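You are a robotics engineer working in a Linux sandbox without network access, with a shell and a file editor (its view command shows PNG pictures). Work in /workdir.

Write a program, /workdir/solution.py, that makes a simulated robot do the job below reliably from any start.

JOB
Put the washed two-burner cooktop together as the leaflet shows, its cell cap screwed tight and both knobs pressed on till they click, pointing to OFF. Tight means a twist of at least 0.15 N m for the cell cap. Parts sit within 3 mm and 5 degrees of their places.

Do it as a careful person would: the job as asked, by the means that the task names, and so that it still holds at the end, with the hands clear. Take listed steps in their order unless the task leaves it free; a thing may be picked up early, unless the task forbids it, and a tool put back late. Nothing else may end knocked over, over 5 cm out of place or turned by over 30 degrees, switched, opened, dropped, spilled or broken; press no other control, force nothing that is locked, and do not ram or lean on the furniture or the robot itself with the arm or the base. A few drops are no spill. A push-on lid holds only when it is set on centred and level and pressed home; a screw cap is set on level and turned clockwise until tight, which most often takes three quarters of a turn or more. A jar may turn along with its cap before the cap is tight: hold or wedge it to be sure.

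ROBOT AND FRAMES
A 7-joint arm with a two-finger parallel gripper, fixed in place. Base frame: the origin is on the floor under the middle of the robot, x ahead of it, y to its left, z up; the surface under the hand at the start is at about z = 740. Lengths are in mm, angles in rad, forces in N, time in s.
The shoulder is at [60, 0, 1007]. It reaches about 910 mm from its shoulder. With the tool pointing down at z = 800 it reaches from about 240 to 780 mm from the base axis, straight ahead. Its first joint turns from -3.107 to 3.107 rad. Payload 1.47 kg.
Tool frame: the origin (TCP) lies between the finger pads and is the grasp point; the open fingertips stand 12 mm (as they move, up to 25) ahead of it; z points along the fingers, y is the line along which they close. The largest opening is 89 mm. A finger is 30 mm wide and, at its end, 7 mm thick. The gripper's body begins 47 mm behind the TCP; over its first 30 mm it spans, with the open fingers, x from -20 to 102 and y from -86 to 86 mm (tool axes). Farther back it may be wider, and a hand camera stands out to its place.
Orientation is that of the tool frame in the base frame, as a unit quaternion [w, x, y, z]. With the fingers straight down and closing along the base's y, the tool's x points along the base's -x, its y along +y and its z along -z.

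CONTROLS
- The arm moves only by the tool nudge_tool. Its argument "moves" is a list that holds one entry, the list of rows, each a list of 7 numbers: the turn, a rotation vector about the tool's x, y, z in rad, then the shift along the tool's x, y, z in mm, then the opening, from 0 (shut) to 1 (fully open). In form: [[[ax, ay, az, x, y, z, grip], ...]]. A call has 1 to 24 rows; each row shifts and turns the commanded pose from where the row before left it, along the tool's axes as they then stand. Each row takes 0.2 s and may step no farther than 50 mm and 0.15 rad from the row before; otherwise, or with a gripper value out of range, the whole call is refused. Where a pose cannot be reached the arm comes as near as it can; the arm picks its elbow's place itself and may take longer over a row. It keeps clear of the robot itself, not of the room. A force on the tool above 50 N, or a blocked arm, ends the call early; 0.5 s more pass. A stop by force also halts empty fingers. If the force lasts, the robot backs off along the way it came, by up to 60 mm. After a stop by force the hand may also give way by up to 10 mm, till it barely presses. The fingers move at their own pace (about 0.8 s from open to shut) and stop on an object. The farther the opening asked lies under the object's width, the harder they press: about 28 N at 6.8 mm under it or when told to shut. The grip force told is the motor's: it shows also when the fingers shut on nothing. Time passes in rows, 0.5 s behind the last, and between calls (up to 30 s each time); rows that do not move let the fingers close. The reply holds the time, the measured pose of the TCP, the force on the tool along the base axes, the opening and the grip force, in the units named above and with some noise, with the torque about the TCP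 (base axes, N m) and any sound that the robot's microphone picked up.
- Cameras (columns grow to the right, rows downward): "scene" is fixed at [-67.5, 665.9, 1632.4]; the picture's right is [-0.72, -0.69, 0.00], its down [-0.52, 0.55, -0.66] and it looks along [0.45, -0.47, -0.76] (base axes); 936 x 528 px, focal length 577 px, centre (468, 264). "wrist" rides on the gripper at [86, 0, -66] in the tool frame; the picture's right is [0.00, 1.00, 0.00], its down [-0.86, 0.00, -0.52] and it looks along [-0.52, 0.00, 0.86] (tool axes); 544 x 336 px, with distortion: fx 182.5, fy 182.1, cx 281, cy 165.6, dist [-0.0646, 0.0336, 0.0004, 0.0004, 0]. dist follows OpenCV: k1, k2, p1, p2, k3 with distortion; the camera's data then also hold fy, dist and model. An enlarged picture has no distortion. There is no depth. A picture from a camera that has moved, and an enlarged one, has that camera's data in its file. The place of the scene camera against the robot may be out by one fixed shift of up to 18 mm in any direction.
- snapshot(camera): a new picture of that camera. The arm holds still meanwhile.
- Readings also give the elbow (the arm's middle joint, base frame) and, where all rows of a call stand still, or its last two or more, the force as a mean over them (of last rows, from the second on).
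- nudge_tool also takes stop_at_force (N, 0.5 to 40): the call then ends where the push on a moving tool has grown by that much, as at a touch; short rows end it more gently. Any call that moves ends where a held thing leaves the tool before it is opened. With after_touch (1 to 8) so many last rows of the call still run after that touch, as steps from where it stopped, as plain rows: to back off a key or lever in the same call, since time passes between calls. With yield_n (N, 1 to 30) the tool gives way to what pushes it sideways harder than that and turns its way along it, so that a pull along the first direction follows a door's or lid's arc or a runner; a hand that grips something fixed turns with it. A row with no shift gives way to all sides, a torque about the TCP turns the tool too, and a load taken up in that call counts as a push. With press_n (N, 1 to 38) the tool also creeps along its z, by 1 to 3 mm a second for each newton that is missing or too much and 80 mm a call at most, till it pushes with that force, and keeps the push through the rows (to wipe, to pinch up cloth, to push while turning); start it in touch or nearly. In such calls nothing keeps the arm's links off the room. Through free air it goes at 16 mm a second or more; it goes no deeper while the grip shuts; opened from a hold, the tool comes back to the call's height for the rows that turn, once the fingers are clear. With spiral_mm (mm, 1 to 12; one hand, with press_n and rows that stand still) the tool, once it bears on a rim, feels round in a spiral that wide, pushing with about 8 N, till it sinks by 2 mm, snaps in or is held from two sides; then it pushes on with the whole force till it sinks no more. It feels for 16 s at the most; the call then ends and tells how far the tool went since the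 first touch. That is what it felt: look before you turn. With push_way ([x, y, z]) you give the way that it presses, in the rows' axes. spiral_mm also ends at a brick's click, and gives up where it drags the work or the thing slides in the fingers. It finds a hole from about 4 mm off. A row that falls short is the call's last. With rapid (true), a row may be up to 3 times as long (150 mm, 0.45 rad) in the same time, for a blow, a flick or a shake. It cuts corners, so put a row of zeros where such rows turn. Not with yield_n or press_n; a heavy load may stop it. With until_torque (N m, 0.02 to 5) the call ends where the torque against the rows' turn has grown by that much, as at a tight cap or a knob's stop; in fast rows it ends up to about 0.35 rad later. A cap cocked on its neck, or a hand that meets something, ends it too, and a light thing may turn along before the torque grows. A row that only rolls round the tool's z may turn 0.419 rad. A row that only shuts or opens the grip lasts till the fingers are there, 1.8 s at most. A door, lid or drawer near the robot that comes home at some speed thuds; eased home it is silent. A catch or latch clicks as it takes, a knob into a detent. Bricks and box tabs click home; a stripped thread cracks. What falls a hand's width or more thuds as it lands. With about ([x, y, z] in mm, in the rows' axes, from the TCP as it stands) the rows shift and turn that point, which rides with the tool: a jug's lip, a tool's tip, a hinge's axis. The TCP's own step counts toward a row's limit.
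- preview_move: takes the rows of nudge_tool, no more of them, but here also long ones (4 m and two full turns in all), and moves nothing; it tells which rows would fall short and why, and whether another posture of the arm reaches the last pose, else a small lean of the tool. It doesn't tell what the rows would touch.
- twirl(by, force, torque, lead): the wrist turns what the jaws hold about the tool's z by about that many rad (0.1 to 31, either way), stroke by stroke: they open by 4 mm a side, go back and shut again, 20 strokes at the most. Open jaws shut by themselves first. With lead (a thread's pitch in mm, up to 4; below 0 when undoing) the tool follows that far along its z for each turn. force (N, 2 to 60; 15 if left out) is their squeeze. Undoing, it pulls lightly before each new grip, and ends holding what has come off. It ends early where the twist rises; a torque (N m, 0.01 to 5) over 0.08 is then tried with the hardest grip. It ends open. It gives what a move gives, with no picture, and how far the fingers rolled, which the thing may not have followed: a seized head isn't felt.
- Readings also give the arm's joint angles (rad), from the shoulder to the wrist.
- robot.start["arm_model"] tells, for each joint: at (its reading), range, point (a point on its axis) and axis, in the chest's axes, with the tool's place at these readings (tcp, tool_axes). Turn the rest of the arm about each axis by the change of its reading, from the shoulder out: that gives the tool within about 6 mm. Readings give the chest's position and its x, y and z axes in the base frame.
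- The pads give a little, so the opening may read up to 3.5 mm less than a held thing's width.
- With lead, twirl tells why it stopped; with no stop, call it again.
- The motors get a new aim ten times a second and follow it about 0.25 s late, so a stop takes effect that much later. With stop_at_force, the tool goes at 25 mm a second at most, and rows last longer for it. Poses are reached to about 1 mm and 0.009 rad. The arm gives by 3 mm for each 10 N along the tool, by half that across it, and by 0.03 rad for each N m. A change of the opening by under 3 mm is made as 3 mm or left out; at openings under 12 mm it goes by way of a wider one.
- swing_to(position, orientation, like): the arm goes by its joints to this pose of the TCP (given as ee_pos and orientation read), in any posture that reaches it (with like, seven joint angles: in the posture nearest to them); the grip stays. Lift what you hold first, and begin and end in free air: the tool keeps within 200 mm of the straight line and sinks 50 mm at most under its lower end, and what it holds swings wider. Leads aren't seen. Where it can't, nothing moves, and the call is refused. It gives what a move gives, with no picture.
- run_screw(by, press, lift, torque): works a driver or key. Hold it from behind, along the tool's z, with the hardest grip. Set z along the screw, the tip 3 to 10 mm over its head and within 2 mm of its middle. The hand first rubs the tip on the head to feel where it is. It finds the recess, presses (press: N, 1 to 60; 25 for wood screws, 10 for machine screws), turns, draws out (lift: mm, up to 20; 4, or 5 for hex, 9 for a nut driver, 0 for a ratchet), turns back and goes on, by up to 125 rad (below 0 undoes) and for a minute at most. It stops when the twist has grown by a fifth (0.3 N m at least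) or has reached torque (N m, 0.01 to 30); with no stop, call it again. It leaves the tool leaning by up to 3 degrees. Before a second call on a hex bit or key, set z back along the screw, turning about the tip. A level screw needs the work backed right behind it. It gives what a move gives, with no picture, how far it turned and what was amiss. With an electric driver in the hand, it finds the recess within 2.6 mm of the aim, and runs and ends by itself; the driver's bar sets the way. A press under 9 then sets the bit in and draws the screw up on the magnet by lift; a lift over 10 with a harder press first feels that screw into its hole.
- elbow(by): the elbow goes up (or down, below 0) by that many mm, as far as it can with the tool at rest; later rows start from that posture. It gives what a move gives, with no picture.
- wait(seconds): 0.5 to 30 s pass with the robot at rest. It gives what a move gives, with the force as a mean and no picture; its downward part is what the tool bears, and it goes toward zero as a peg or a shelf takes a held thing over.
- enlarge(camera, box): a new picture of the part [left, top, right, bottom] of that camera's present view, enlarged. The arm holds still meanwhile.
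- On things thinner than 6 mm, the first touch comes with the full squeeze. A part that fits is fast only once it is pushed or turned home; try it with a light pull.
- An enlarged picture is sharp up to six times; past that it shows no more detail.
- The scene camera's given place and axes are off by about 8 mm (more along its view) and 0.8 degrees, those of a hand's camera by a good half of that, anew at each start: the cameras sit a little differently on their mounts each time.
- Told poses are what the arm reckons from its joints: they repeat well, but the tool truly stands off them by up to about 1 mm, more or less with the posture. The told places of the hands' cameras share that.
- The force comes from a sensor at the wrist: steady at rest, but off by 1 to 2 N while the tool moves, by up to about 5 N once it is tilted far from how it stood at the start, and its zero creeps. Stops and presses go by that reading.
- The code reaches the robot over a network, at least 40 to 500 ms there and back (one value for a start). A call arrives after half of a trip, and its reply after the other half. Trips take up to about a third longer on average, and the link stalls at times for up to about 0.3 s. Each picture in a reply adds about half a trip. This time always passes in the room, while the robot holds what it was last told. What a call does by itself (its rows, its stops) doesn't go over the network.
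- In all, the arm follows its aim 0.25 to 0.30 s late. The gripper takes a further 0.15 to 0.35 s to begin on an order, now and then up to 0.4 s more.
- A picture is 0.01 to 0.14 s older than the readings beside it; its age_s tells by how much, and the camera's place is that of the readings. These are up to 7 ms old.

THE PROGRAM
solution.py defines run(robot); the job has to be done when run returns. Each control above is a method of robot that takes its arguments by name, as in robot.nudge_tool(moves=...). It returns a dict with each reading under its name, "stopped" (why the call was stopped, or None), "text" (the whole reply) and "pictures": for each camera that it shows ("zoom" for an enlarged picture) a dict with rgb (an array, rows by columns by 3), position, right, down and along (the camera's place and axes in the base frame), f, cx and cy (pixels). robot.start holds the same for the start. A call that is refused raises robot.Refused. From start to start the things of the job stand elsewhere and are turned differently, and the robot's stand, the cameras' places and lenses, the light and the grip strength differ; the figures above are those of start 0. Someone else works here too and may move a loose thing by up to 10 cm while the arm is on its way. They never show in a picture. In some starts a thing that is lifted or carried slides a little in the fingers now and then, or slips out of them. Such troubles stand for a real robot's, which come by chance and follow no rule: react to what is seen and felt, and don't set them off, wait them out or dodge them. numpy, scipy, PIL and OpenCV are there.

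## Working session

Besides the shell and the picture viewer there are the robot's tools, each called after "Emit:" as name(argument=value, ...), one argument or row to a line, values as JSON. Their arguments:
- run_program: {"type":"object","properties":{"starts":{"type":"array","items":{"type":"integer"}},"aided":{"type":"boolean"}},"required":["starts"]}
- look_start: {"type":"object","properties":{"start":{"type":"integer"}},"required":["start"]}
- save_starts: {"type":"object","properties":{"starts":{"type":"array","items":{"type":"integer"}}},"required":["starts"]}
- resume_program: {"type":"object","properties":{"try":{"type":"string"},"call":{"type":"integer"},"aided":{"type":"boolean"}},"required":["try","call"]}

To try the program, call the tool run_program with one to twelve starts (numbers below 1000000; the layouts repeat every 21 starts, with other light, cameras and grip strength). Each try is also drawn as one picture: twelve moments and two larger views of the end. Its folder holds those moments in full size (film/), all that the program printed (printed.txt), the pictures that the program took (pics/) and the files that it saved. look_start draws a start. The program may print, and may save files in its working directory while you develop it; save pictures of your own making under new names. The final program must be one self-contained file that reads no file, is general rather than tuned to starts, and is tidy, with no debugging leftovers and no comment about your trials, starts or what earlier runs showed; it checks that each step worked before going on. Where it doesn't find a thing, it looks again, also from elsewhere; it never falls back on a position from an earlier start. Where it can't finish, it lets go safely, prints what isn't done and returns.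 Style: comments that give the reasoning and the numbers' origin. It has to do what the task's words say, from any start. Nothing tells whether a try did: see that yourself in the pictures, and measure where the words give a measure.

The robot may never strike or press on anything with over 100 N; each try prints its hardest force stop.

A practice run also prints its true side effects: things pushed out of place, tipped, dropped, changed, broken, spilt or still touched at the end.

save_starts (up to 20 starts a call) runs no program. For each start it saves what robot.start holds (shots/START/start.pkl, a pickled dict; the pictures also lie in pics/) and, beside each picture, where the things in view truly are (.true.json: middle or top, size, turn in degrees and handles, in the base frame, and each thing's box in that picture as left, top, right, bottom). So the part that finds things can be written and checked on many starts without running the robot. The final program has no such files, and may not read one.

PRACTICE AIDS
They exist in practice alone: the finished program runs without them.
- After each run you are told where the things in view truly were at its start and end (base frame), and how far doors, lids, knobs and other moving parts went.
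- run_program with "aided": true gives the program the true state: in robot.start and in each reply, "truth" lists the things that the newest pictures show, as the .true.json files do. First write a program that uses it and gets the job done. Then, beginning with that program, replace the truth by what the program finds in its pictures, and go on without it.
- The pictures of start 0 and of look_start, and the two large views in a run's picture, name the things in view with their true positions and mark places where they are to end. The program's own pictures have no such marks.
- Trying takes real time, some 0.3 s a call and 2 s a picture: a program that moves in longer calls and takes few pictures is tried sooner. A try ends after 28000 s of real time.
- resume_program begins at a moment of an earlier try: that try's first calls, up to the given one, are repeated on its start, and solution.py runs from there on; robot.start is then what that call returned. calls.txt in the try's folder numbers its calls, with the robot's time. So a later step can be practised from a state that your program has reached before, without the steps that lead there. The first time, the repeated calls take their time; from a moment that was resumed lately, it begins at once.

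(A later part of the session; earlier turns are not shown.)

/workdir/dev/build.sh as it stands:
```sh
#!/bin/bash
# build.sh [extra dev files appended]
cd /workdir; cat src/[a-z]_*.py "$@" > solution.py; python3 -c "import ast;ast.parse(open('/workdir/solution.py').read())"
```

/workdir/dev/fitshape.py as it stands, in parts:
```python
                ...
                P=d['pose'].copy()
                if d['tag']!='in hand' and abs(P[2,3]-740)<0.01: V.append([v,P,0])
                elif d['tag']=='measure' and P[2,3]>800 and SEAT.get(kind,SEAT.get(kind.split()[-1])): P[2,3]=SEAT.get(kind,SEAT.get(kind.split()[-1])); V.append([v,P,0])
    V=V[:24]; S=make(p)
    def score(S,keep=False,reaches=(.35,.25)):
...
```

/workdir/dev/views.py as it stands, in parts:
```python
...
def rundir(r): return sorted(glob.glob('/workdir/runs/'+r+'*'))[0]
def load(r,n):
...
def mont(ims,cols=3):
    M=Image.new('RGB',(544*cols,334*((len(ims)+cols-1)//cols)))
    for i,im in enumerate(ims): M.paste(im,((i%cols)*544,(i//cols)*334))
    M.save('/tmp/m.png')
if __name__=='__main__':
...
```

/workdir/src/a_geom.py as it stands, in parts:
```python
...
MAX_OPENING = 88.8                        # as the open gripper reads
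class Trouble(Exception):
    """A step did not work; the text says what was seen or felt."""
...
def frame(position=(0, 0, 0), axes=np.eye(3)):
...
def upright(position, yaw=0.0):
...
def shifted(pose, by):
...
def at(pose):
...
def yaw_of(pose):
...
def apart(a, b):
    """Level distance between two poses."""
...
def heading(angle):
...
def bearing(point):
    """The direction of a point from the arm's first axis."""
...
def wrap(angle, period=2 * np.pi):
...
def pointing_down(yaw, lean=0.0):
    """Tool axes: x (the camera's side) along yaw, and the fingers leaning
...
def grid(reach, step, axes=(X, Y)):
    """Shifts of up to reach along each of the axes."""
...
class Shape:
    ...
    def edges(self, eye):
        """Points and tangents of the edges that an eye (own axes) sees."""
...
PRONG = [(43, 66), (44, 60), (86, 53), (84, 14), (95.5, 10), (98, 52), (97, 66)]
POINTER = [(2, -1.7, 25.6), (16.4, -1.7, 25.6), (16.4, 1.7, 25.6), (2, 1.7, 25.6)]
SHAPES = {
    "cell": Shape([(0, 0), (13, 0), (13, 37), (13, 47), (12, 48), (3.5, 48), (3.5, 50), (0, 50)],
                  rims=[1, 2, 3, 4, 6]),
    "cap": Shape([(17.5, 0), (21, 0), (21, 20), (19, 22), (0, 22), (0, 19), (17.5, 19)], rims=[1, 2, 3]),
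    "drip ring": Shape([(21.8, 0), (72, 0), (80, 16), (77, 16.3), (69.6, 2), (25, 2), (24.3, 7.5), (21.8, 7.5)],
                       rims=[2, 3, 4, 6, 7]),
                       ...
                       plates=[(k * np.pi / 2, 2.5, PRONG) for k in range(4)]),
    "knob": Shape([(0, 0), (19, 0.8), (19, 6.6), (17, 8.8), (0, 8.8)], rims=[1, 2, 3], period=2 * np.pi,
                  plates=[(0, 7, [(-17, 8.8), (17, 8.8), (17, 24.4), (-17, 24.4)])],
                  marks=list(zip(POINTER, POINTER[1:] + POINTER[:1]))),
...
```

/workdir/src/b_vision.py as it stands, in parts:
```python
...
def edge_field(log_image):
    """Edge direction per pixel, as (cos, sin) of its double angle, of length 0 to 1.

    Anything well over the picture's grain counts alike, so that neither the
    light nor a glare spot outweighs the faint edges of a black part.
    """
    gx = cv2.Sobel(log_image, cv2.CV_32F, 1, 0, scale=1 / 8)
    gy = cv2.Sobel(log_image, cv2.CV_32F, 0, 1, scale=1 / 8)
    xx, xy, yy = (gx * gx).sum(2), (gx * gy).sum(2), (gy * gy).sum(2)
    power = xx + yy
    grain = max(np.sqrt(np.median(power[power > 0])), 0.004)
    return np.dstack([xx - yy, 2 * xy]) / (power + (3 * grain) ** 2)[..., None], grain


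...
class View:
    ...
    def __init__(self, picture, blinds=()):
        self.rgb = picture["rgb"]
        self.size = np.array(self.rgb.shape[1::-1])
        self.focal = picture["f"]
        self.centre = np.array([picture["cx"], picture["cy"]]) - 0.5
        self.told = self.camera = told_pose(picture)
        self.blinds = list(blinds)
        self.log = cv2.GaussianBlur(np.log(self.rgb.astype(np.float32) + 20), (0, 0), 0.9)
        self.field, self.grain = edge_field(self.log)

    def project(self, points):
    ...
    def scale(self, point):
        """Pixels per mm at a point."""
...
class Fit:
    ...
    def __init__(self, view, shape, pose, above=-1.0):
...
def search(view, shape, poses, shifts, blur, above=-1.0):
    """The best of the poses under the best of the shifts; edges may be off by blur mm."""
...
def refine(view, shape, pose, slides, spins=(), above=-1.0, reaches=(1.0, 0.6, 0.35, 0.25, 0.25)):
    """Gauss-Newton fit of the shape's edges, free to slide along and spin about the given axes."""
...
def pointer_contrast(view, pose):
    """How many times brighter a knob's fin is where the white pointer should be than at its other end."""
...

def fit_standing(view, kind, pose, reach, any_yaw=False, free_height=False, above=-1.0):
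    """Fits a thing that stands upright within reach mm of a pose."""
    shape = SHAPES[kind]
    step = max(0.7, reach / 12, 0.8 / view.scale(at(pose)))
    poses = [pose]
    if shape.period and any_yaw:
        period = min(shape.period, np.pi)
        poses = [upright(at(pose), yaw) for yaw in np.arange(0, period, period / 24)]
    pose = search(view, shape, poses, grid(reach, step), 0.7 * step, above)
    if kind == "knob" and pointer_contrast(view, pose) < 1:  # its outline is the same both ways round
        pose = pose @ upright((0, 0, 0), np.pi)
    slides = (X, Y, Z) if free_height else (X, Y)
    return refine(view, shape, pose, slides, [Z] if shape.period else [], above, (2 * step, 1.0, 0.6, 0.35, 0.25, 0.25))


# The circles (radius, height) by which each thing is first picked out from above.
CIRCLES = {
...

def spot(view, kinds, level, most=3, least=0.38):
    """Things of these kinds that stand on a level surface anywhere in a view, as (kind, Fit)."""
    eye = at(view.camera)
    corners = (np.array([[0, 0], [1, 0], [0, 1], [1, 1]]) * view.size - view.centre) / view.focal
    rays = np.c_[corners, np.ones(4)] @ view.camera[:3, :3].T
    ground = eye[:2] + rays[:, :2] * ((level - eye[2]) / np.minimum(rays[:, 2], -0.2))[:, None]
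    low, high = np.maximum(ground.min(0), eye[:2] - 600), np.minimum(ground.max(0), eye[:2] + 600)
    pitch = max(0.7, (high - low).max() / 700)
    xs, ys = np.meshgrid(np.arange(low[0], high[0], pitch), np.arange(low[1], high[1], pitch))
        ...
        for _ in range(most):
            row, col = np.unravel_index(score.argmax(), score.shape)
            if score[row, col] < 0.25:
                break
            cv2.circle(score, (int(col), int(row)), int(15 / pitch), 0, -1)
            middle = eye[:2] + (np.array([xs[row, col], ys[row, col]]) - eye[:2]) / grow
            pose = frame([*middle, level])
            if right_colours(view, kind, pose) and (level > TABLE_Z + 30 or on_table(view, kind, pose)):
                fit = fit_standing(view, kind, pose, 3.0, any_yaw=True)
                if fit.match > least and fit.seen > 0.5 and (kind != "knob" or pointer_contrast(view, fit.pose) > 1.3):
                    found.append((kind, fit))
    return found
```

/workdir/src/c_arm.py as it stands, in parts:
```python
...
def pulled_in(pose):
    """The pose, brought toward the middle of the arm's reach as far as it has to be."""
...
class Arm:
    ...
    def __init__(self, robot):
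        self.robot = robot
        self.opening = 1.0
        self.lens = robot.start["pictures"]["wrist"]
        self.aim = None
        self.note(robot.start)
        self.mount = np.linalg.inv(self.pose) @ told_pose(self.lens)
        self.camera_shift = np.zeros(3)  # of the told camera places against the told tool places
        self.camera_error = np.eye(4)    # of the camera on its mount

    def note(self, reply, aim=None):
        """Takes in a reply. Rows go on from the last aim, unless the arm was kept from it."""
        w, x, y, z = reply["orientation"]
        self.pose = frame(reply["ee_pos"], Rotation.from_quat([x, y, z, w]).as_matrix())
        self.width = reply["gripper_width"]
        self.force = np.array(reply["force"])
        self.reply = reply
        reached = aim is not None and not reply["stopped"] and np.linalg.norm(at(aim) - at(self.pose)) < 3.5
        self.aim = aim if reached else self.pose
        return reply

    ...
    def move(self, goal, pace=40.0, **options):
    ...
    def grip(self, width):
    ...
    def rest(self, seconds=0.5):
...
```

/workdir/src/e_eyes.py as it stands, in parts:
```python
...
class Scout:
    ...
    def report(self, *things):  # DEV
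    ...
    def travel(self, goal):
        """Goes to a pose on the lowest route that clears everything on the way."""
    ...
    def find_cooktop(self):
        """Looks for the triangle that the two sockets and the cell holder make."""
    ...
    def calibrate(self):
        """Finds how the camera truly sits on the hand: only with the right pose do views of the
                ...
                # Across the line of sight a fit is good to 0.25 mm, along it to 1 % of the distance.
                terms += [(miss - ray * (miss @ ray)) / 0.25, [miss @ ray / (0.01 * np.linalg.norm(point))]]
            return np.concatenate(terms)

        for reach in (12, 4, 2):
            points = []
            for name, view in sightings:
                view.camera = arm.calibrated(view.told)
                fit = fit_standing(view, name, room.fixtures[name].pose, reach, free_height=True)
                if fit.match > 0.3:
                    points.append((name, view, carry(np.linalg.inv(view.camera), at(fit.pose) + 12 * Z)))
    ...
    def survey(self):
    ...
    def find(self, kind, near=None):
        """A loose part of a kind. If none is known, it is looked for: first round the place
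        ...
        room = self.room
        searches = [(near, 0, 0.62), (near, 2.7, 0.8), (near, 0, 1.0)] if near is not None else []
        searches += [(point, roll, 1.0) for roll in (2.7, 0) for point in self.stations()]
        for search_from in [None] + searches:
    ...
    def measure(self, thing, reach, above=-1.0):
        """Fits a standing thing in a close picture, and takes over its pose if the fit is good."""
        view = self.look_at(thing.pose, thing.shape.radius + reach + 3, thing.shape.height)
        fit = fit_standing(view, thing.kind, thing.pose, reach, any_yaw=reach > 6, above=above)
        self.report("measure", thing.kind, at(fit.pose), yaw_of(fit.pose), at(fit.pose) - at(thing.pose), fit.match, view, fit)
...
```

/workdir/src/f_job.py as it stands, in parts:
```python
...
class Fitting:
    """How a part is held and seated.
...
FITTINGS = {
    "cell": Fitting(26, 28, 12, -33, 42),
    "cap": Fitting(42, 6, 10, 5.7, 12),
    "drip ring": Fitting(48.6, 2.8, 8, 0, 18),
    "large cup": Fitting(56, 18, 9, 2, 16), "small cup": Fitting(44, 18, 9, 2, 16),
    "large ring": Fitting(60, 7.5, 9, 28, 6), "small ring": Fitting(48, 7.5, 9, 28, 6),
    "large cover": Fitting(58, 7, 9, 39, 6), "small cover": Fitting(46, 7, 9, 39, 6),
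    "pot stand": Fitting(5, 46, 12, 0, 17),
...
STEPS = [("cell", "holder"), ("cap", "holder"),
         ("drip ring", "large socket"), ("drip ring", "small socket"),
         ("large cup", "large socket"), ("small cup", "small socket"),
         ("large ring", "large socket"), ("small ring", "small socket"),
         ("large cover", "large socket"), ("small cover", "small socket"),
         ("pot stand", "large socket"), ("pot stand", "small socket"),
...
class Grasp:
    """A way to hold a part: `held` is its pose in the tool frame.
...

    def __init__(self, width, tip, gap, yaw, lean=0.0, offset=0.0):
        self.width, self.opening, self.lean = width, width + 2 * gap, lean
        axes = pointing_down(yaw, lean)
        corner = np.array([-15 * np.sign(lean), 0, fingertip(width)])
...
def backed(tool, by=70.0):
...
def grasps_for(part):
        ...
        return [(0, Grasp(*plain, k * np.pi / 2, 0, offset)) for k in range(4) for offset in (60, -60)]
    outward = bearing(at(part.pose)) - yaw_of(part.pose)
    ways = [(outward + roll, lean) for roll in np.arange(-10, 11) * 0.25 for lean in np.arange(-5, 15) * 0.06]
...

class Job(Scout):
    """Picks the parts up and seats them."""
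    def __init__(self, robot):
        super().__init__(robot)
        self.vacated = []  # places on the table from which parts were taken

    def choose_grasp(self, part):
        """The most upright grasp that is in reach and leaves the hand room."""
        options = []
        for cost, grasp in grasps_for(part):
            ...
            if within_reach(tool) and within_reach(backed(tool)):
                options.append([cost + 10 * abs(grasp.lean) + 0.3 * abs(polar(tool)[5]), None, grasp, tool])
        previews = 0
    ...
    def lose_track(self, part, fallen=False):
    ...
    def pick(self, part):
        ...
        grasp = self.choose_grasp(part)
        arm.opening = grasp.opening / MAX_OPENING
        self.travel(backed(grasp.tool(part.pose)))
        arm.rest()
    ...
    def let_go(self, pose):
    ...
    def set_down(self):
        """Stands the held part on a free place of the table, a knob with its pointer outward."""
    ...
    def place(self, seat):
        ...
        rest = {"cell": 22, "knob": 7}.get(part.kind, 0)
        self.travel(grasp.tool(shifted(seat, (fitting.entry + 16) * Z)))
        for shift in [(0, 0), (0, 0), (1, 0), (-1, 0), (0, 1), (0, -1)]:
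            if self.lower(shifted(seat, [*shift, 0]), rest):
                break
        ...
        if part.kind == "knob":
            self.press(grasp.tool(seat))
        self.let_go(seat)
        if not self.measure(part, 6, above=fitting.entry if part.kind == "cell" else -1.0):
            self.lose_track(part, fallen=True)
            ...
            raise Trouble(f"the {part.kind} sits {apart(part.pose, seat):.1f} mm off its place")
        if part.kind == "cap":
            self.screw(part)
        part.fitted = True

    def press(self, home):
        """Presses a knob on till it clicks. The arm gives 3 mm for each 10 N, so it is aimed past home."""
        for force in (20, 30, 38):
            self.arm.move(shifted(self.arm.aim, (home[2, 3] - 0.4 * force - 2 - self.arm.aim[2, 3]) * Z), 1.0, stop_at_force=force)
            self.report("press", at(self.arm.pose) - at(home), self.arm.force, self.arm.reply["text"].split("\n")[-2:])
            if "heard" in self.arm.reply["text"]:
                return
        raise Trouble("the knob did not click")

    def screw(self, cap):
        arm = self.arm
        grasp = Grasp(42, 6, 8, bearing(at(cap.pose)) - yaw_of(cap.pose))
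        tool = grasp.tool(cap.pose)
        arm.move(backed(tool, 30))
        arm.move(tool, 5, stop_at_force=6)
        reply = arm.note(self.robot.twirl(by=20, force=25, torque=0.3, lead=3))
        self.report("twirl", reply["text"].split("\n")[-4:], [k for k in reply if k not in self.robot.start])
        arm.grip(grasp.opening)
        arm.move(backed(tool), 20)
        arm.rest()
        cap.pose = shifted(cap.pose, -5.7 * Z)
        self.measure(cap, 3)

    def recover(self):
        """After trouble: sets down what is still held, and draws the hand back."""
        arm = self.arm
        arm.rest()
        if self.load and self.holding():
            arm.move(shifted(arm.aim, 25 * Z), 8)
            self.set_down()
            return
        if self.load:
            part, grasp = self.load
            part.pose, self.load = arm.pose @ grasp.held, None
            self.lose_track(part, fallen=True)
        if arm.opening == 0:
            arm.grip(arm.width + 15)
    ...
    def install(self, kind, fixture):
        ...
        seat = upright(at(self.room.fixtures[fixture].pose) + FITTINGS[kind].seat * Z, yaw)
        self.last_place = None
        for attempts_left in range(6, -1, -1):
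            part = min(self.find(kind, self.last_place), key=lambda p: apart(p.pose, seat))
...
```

```bash
cd /workdir && python3 - <<'EOF'
p='/workdir/src/b_vision.py'; s=open(p).read()
s=s.replace("grain = max(np.sqrt(np.median(power[power > 0])), 0.004)","grain = max(np.sqrt(np.median(power[power > 0])), 0.003)")
s=s.replace("(power + (3 * grain) ** 2)","(power + (2 * grain) ** 2)").replace("astype(np.float32) + 20), (0, 0), 0.9)","astype(np.float32) + 60), (0, 0), 0.9)")
old=s[s.index("def fit_standing("):s.index("# The circles (radius, height)")]
new='''def fit_standing(view, kind, pose, reach, any_yaw=False, give=1.5, above=-1.0):
    """Fits a thing that stands upright within reach mm of a pose, and within give mm of its height."""
    shape = SHAPES[kind]
    step = max(0.7, reach / 12, 0.8 / view.scale(at(pose)))
    spins = [Z] if shape.period else []

    def turned(span, count):
        return [pose @ upright((0, 0, 0), yaw) for yaw in np.linspace(-span, span, count)] if spins else [pose]

    if spins and any_yaw:
        span = min(shape.period, np.pi) / 2
        blur = max(step, shape.radius * span / 24)
        pose = search(view, shape, turned(span, 25), grid(reach, blur), 0.7 * blur, above)
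        reach = 2 * blur
    pose = search(view, shape, turned(3 * step / shape.radius, 5), grid(reach, step), 0.7 * step, above)
    if kind == "knob" and pointer_contrast(view, pose) < 1:  # its outline is the same both ways round
        pose = pose @ upright((0, 0, 0), np.pi)
    reaches = (2 * step, 1.0, 0.6, 0.35, 0.25, 0.25)
    fit = refine(view, shape, pose, (X, Y), spins, above, reaches)
    if give:
        free = refine(view, shape, fit.pose, (X, Y, Z), spins, above, reaches)
        if free.match > fit.match and abs(free.pose[2, 3] - pose[2, 3]) < give:
            return free
    return fit


'''
s=s.replace(old,new)
s=s.replace("fit = fit_standing(view, kind, pose, 3.0, any_yaw=True)","fit = fit_standing(view, kind, pose, 3.0, any_yaw=True, give=0)")
s=s.replace("most=3, least=0.38","most=3, least=0.4")
open(p,'w').write(s)

p='/workdir/src/c_arm.py'; s=open(p).read()
s=s.replace('''        self.aim = None
''','''        self.aim = None
        self.clicks = 0
''')
s=s.replace('''        self.reply = reply
''','''        self.reply = reply
        self.clicks += any(line.startswith("heard") and ("snap" in line or "click" in line)
                           for line in reply["text"].splitlines())
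''')
open(p,'w').write(s)

p='/workdir/src/e_eyes.py'; s=open(p).read()
s=s.replace("reach, free_height=True)","reach, give=2 * reach)")
s=s.replace("fit = fit_standing(view, thing.kind, thing.pose, reach, any_yaw=reach > 6, above=above)","fit = fit_standing(view, thing.kind, thing.pose, reach, above=above)")
s=s.replace('''        searches = [(near, 0, 0.62), (near, 2.7, 0.8), (near, 0, 1.0)] if near is not None else []
''','''        size = 1.0 if SHAPES[kind].radius > 50 else 0.75
        searches = [] if near is None else [(near, 0, size), (near, 2.7, size), (near, 1.4, 0.6), (near, -1.4, 1.0)]
''')
open(p,'w').write(s)

p='/workdir/src/f_job.py'; s=open(p).read()
s=s.replace('"cap": Fitting(42, 6, 10, 5.7, 12)','"cap": Fitting(42, 3, 10, 5.7, 12)')
s=s.replace('"large cup": Fitting(56, 18, 9, 2, 16)','"large cup": Fitting(56, 14, 9, 2, 16)')
s=s.replace('Fitting(60, 7.5, 9, 28, 6), "small ring": Fitting(48, 7.5, 9, 28, 6)','Fitting(60, 3, 9, 28, 6), "small ring": Fitting(48, 3, 9, 28, 6)')
s=s.replace('Fitting(58, 7, 9, 39, 6), "small cover": Fitting(46, 7, 9, 39, 6)','Fitting(58, 5.5, 9, 39, 6), "small cover": Fitting(46, 5.5, 9, 39, 6)')
s=s.replace('''    def __init__(self, width, tip, gap, yaw, lean=0.0, offset=0.0):
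        self.width, self.opening, self.lean = width, width + 2 * gap, lean
''','''    def __init__(self, width, tip, gap, yaw, lean=0.0, offset=0.0, final=True):
        self.width, self.opening, self.lean = width, width + 2 * gap, lean
        self.final = final  # False if it only serves to bring the part where it can be had better
''')
old=s[s.index('    outward = bearing(at(part.pose))'):s.index("class Job(Scout)")]
new='''    leans = np.arange(-5, 15) * 0.06
    yaws = bearing(at(part.pose)) - yaw_of(part.pose) + np.arange(-10, 11) * 0.25
    if part.kind != "knob":
        return [(0, Grasp(*plain, yaw, lean)) for yaw in yaws for lean in leans]
    # A knob is pressed on by its fin's faces, upright and with the pointer toward the camera.
    # Failing that it is first moved: by its fin's faces or ends, or by the low skirt.
    by_fin = [(14, 0), (14, np.pi), (34, np.pi / 2), (34, -np.pi / 2)]
    return ([(0, Grasp(*plain, 0))]
            + [(20, Grasp(width, fitting.tip, 9, yaw, lean, final=False)) for width, yaw in by_fin for lean in leans]
            + [(28, Grasp(38, 1.5, 9, yaw, lean, final=False)) for yaw in yaws for lean in leans])


'''
s=s.replace(old,new)
s=s.replace('''        self.vacated = []  # places on the table from which parts were taken
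''','''        self.vacated = []       # places on the table from which parts were taken
        self.last_place = None  # where the part in work went missing
        self.tried = []         # headings of the hand in the attempts at it so far
        self.seated = {}        # step: part
''')
s=s.replace('''                options.append([cost + 10''','''                cost += 2 * sum(tool[:3, 0] @ tried > 0.9 for tried in self.tried)
                options.append([cost + 10''')
s=s.replace('''        arm.opening = grasp.opening / MAX_OPENING
        self.travel(backed''','''        self.tried.append(grasp.tool(part.pose)[:3, 0])
        arm.opening = grasp.opening / MAX_OPENING
        self.travel(backed''')
s=s.replace('''        self.travel(grasp.tool(shifted(seat, (fitting.entry + 16) * Z)))
''','''        self.travel(grasp.tool(shifted(seat, (fitting.entry + 16) * Z)))
        clicks = arm.clicks
''')
s=s.replace("self.press(grasp.tool(seat))","self.press(grasp.tool(seat), clicks)")
old=s[s.index("        if not self.measure(part, 6, above"):s.index("    def recover(self)")]
new='''        if part.kind == "cap":
            self.check_seat(part, seat)
            self.screw(part)
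            part.pose = seat = shifted(seat, -fitting.seat * Z)
        self.check_seat(part, seat)
        part.fitted, part.seat = True, seat

    def check_seat(self, part, seat):
        """The job allows 3 mm and 5 degrees; the pictures are good to 0.5 mm and 1 degree."""
        if not self.measure(part, 6, above=FITTINGS["cell"].entry if part.kind == "cell" else -1.0):
            self.lose_track(part, fallen=True)
            raise Trouble(f"the {part.kind} is not to be seen on its seat")
        twist = abs(wrap(yaw_of(part.pose) - yaw_of(seat), part.shape.period)) if part.shape.period else 0.0
        if apart(part.pose, seat) > 2.4 or twist > np.radians(4):
            raise Trouble(f"the {part.kind} sits {apart(part.pose, seat):.1f} mm and {np.degrees(twist):.0f} degrees off")

    def press(self, home, clicks):
        """Presses a knob on till it clicks. The arm gives 3 mm for each 10 N, so it is aimed past home."""
        arm = self.arm
        for force in (22, 30, 38):
            arm.move(shifted(arm.aim, (home[2, 3] - 0.4 * force - 4 - arm.aim[2, 3]) * Z), 1.0, stop_at_force=force)
            self.report("press", force, at(arm.pose) - at(home), arm.force, arm.clicks - clicks, str(arm.reply["stopped"])[:30])
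            if arm.clicks > clicks:
                return
        raise Trouble("the knob did not click")

    def screw(self, cap):
        """Takes the cap anew, upright, and turns it down its 3 mm thread to twice the twist that counts as tight."""
        arm = self.arm
        grasp = Grasp(42, 6, 8, bearing(at(cap.pose)) - yaw_of(cap.pose))
        tool = grasp.tool(cap.pose)
        arm.move(backed(tool, 30))
        arm.move(tool, 5, stop_at_force=6)
        reply = arm.note(self.robot.twirl(by=20, force=25, torque=0.3, lead=3))
        self.report("twirl", reply["fingers rolled"], reply["stopped"], at(arm.pose) - at(tool))
        arm.grip(grasp.opening)
        arm.move(backed(tool), 20)
        arm.rest()

'''
s=s.replace(old,new)
old=s[s.index("        self.last_place = None\n        for attempts_left"):]
new='''        self.tried = []
        for attempts_left in range(6, -1, -1):
            part = min(self.find(kind, self.last_place), key=lambda p: apart(p.pose, seat))
            try:
                self.pick(part)
                if not self.load[1].final:
                    self.set_down()
                    self.pick(part)
                self.place(seat)
                self.last_place = None
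                self.room.mislaid.discard(kind)
                return part
            except Trouble as trouble:
                self.report("TROUBLE", trouble, self.arm.reply["text"].split("\\n")[-1:], at(self.arm.pose), self.arm.width)
                if not attempts_left:
                    raise
                self.recover()

    def inspect(self, part):
        """Looks once more at a part that was seated earlier; False if it has left its place."""
        self.arm.opening = 1.0
        distance = 70 + part.shape.radius
        axes = pointing_down(bearing(at(part.seat)), 0.3)
        self.travel(pulled_in(frame(at(part.seat) + part.shape.height * Z - distance * axes[:, 2], axes)))
        self.arm.rest()
        try:
            self.check_seat(part, part.seat)
        except Trouble as trouble:
            self.report("TROUBLE", trouble)
            part.fitted = False
        return part.fitted

    def withdraw(self):
        """Lets go of anything that is still held, where it can stand, and lifts the hand clear."""
        arm = self.arm
        try:
            if self.load:
                self.recover()
        except (Trouble, self.robot.Refused):
            if self.load:
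                arm.move(shifted(arm.aim, -150 * Z), 4, stop_at_force=5)
                self.let_go(arm.pose @ self.load[1].held)
        arm.move(pulled_in(shifted(arm.aim, max(0.0, 1050 - arm.aim[2, 3]) * Z)))


def run(robot):
    job = Job(robot)
    done = {}
    try:
        job.find_cooktop()
        job.calibrate()
        job.survey()
        for step in STEPS:
            done[step] = job.install(*step)
        for step in STEPS:
            if step[0].split()[-1] in ("cap", "cover", "stand", "knob") and not job.inspect(done[step]):
                del done[step]
                done[step] = job.install(*step)
        print("The cooktop is put together.")
    except (Trouble, robot.Refused) as trouble:
        left = ", ".join(f"{kind} on the {fixture}" for kind, fixture in STEPS if (kind, fixture) not in done)
        print(f"Stopped: {trouble}. Not done: {left or 'the last check'}.")
    job.withdraw()
'''
s=s.replace(old,new)
s=s.replace("        self.seated = {}        # step: part\n","")
open(p,'w').write(s)
EOF
dev/build.sh dev/t_debug.py && cat > dev/remeasure.py <<'EOF'
exec(open('/workdir/dev/views.py').read().split("if __name__")[0])
import time
rng=np.random.default_rng(0); T={}; t0=time.time()
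for r in sys.argv[1:]:
    for f in sorted(glob.glob(rundir(r)+'/v*.pkl')):
        v,d=load(r,int(f[-7:-4]))
        if d['tag']=='measure':
            k=d['kind']; ab=42 if k=='cell' and d['pose'][2,3]>760 else -1
            P=shifted(d['pose'],3*heading(rng.uniform(0,6.3)))@upright((0,0,0),rng.uniform(-.01,.01))
            fit=fit_standing(v,k,P,9,above=ab); e=at(fit.pose)-at(d['pose'])
            T.setdefault(k,[]).append((fit.match,e[2],np.hypot(e[0],e[1])))
            if fit.match<0.55 or np.hypot(e[0],e[1])>1.2: print(r,f[-7:-4],k,round(fit.match,2),e)
for k,x in T.items(): x=np.array(x); print(k,len(x),x.min(0),np.median(x,0),x.max(0))
print(time.time()-t0)
EOF
python3 dev/remeasure.py 012_start3 012_start5 012_start10 012_start14
```

```text
012_start5 050 pot stand 0.65 [ 1.82 -1.44  0.  ]
012_start5 051 pot stand 0.67 [ 0.72  1.9  -0.41]
012_start5 056 pot stand 0.54 [0.03 0.02 0.  ]
012_start5 060 pot stand 0.66 [ 2.05 -1.36  0.23]
012_start5 062 pot stand 0.66 [-1.94  1.08 -0.16]
012_start5 064 pot stand 0.66 [-1.74  1.38 -0.13]
012_start5 066 pot stand 0.67 [ 1.7  -1.55  0.25]
012_start5 068 pot stand 0.66 [-1.74  1.21 -0.17]
012_start5 070 pot stand 0.67 [-1.71  1.27 -0.13]
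012_start5 072 pot stand 0.66 [-2.26  1.01 -0.07]
012_start10 056 pot stand 0.09 [ 2.32 -2.62  0.  ]
cell 12 [ 0.74 -0.66  0.  ] [0.84 0.   0.05] [0.91 0.54 0.48]
cap 16 [ 0.68 -0.66  0.  ] [0.76 0.01 0.1 ] [0.89 0.68 0.37]
drip ring 35 [ 0.6  -0.19  0.01] [0.65 0.53 0.06] [0.71 1.11 0.33]
large cup 9 [ 0.76 -0.58  0.  ] [ 0.83 -0.1   0.08] [0.91 0.04 0.4 ]
small cup 9 [ 0.8  -0.57  0.  ] [0.86 0.   0.07] [0.89 0.14 0.33]
large ring 9 [ 0.8  -0.81  0.01] [ 0.86 -0.17  0.16] [0.91 0.24 0.37]
small ring 9 [ 0.86 -0.42  0.  ] [0.89 0.   0.02] [0.91 0.07 0.25]
large cover 9 [ 0.71 -0.9   0.02] [ 0.86 -0.43  0.23] [0.9  0.12 0.34]
small cover 9 [ 0.79 -0.58  0.  ] [ 0.86 -0.37  0.22] [0.93 0.   0.37]
pot stand 25 [ 0.09 -0.71  0.  ] [ 0.66 -0.09  0.23] [0.76 0.25 3.5 ]
knob 18 [ 0.68 -1.43  0.  ] [ 0.78 -0.48  0.22] [0.87 0.01 0.57]
17.78918480873108
```

```bash
cd /workdir && sed -i "s/if d\['tag'\]!='in hand' and abs(P\[2,3\]-740)<0.01: V.append/if d['tag']!='in hand' and abs(P[2,3]-740)<1.5: P[2,3]-=0.2; V.append/; s/V=V\[:24\]/V=V[::max(1,len(V)\/\/14)]/" dev/fitshape.py && (python3 dev/fitshape.py knob 012_start3 012_start10 > /tmp/a.txt & python3 dev/fitshape.py "drip ring" 012_start3 012_start10 012_start5 012_start14; wait; cat /tmp/a.txt)
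```

```text
18 0.49812951937385985
drip ring 0.611 {'ri': 21.93, 'ro': 81, 'zo': 15, 'r2': 77.38, 'z2': 16.17, 'r3': 70.6, 'z3': 1, 'rc': 24.8, 'zc': 7.75}
18 0.6568283783824437
knob 0.784 {'p0': 3, 'p1': 16.12, 'pw': 1.68, 'pz': 25.75, 'r': 19, 'z0': 0.63, 'z1': 6.38, 'r2': 17, 'z2': 8.5, 'half': 7.0, 'l0': 17.13, 'l1': 17.05, 'top': 24.45}
```

```bash
cd /workdir && cat > /tmp/k.py <<'EOF'
exec(open('/workdir/dev/views.py').read().split("if __name__")[0])
ims=[]
for r,n in [('012_start14',23),('012_start5',23),('012_start3',19),('012_start10',20)]:
    v,d=load(r,n); print(d['kind'],d['tag'],at(d['pose']))
    im=(255*(v.rgb/255.)**0.8).astype(np.uint8); im=cv2.resize(im,None,fx=2,fy=2,interpolation=cv2.INTER_CUBIC)
    for u in v.project(v.edges(SHAPES[d['kind']],d['pose'])[0]): cv2.circle(im,(int(round(2*u[0]+.5)),int(round(2*u[1]+.5))),1,(255,0,0),-1)
    ims.append(im[:,100:-100])
Image.fromarray(np.vstack([np.hstack(ims[:2]),np.hstack(ims[2:])])).save('/tmp/m.png')
EOF
python3 /tmp/k.py
```

```text
drip ring measure [ 630.98 -442.66  740.58]
drip ring measure [ 709.72 -527.16  739.82]
drip ring measure [640.86 529.28 739.75]
drip ring measure [647.78 451.31 740.3 ]
```

View /tmp/m.png

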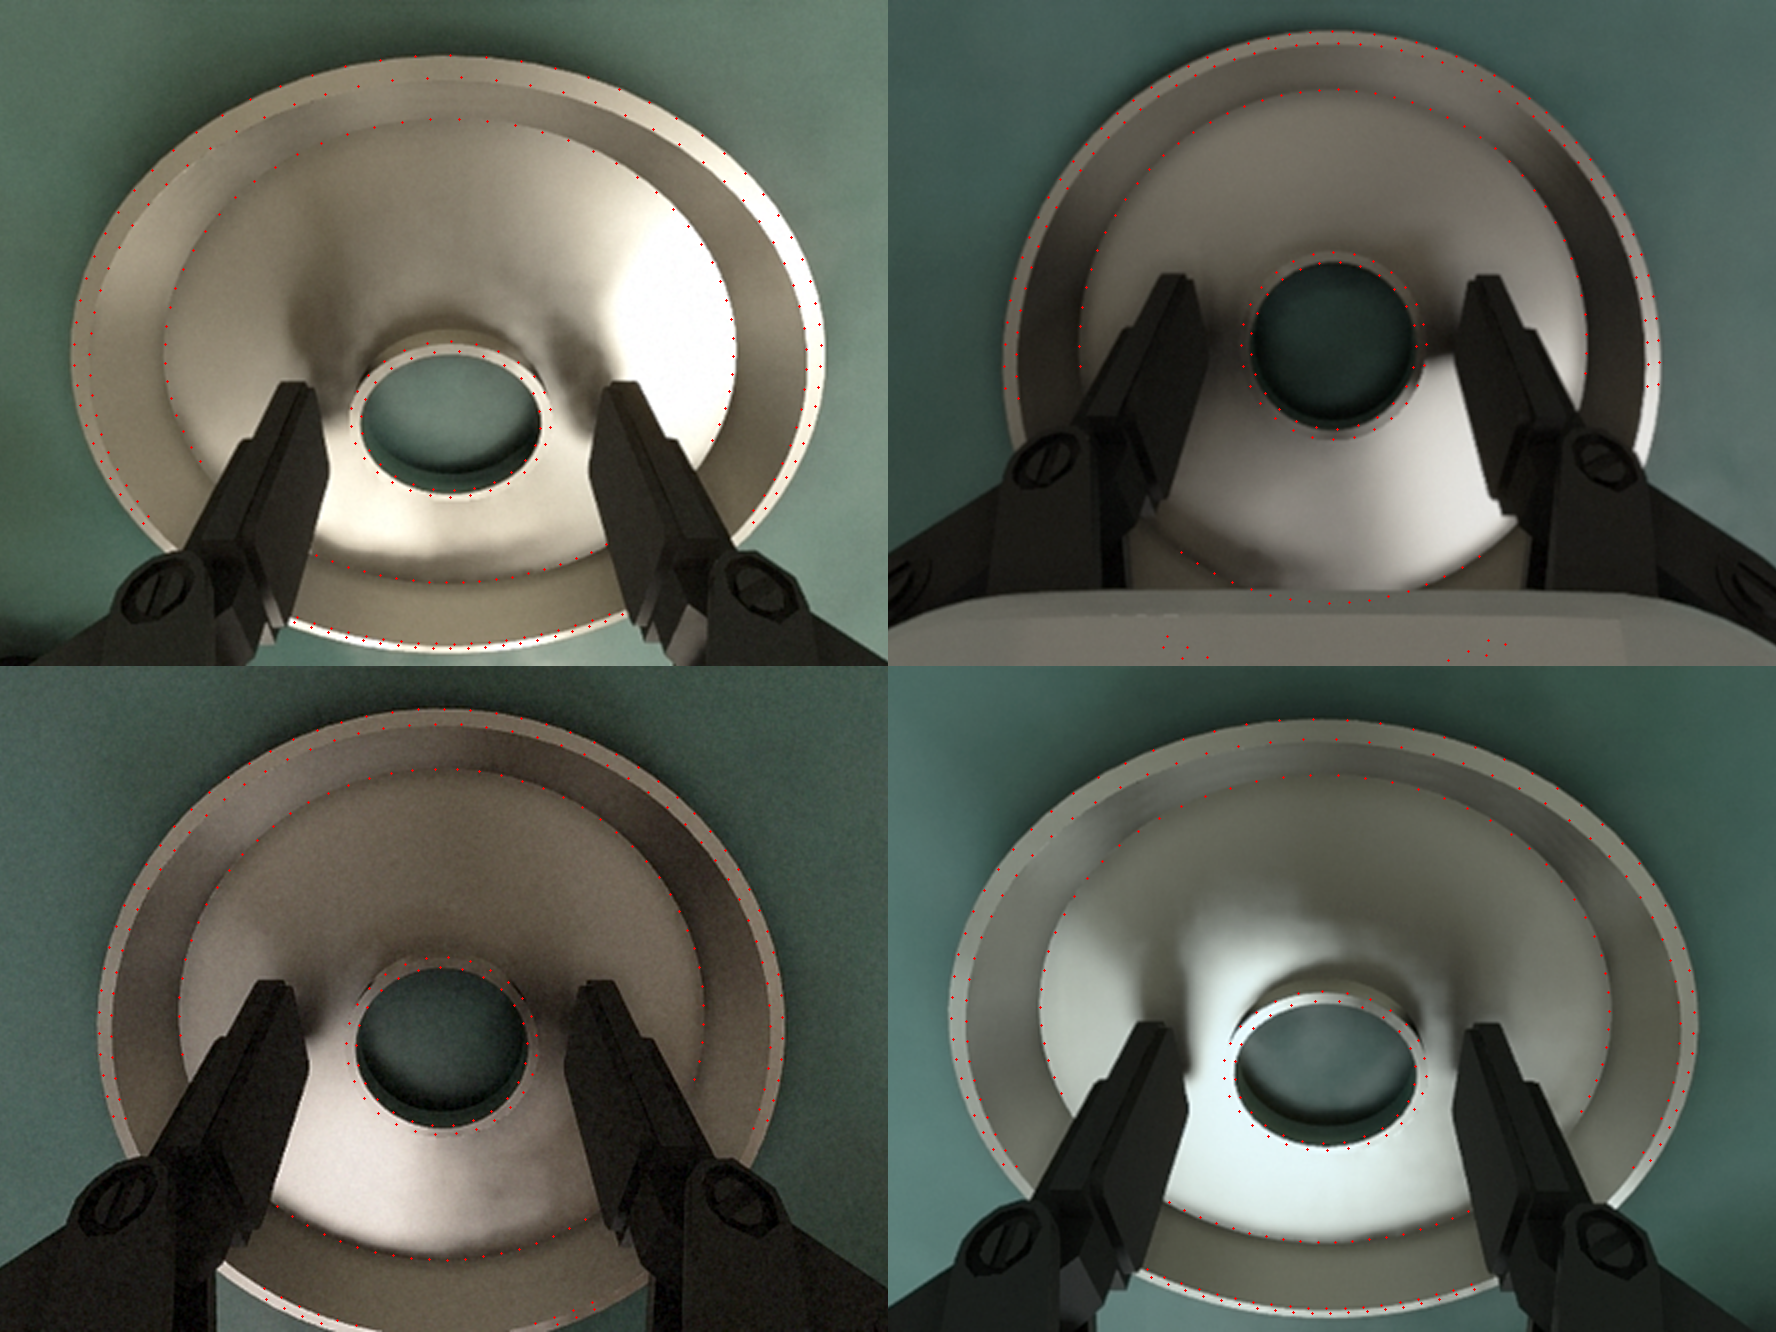

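```bash
cd /workdir && python3 - <<'EOF'
p='/workdir/src/a_geom.py'; s=open(p).read()
s=s.replace("[(21.8, 0), (72, 0), (80, 16), (77, 16.3), (69.6, 2), (25, 2), (24.3, 7.5), (21.8, 7.5)]","[(22, 0), (72, 0), (81, 15), (77.4, 16.2), (70.4, 1.4), (25, 1.4), (24.8, 7.8), (22, 7.8)]")
s=s.replace("POINTER = [(2, -1.7, 25.6), (16.4, -1.7, 25.6), (16.4, 1.7, 25.6), (2, 1.7, 25.6)]","POINTER = [(3, -1.7, 25.6), (16.1, -1.7, 25.6), (16.1, 1.7, 25.6), (3, 1.7, 25.6)]")
s=s.replace("(19, 0.8), (19, 6.6), (17, 8.8), (0, 8.8)","(19, 0.5), (19, 6.3), (17, 8.4), (0, 8.4)").replace("[(-17, 8.8), (17, 8.8), (17, 24.4), (-17, 24.4)]","[(-17, 8.4), (17, 8.4), (17, 24.3), (-17, 24.3)]")
open(p,'w').write(s)
p='/workdir/src/f_job.py'; s=open(p).read()
s=s.replace("Fitting(48.6, 2.8, 8, 0, 18)","Fitting(51, 2.5, 8, 0, 18)")
open(p,'w').write(s)
EOF
python3 dev/remeasure.py 012_start3 012_start5 012_start10 012_start14 | grep -v "^012"; dev/build.sh dev/t_debug.py
```

```text
cell 12 [ 0.74 -0.66  0.  ] [0.84 0.   0.05] [0.91 0.54 0.48]
cap 16 [ 0.68 -0.66  0.  ] [0.76 0.01 0.1 ] [0.89 0.68 0.37]
drip ring 35 [ 0.27 -1.21  0.03] [ 0.69 -0.5   0.73] [0.77 0.22 2.7 ]
large cup 9 [ 0.76 -0.58  0.  ] [ 0.83 -0.1   0.08] [0.91 0.04 0.4 ]
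small cup 9 [ 0.8  -0.57  0.  ] [0.86 0.   0.07] [0.89 0.14 0.33]
large ring 9 [ 0.8  -0.81  0.01] [ 0.86 -0.17  0.16] [0.91 0.24 0.37]
small ring 9 [ 0.86 -0.42  0.  ] [0.89 0.   0.02] [0.91 0.07 0.25]
large cover 9 [ 0.71 -0.9   0.02] [ 0.86 -0.43  0.23] [0.9  0.12 0.34]
small cover 9 [ 0.79 -0.58  0.  ] [ 0.86 -0.37  0.22] [0.93 0.   0.37]
pot stand 25 [ 0.09 -0.71  0.  ] [ 0.66 -0.09  0.23] [0.76 0.25 3.5 ]
knob 18 [ 0.68 -1.19  0.12] [ 0.8  -0.33  0.32] [0.88 0.09 0.64]
18.571117401123047
```

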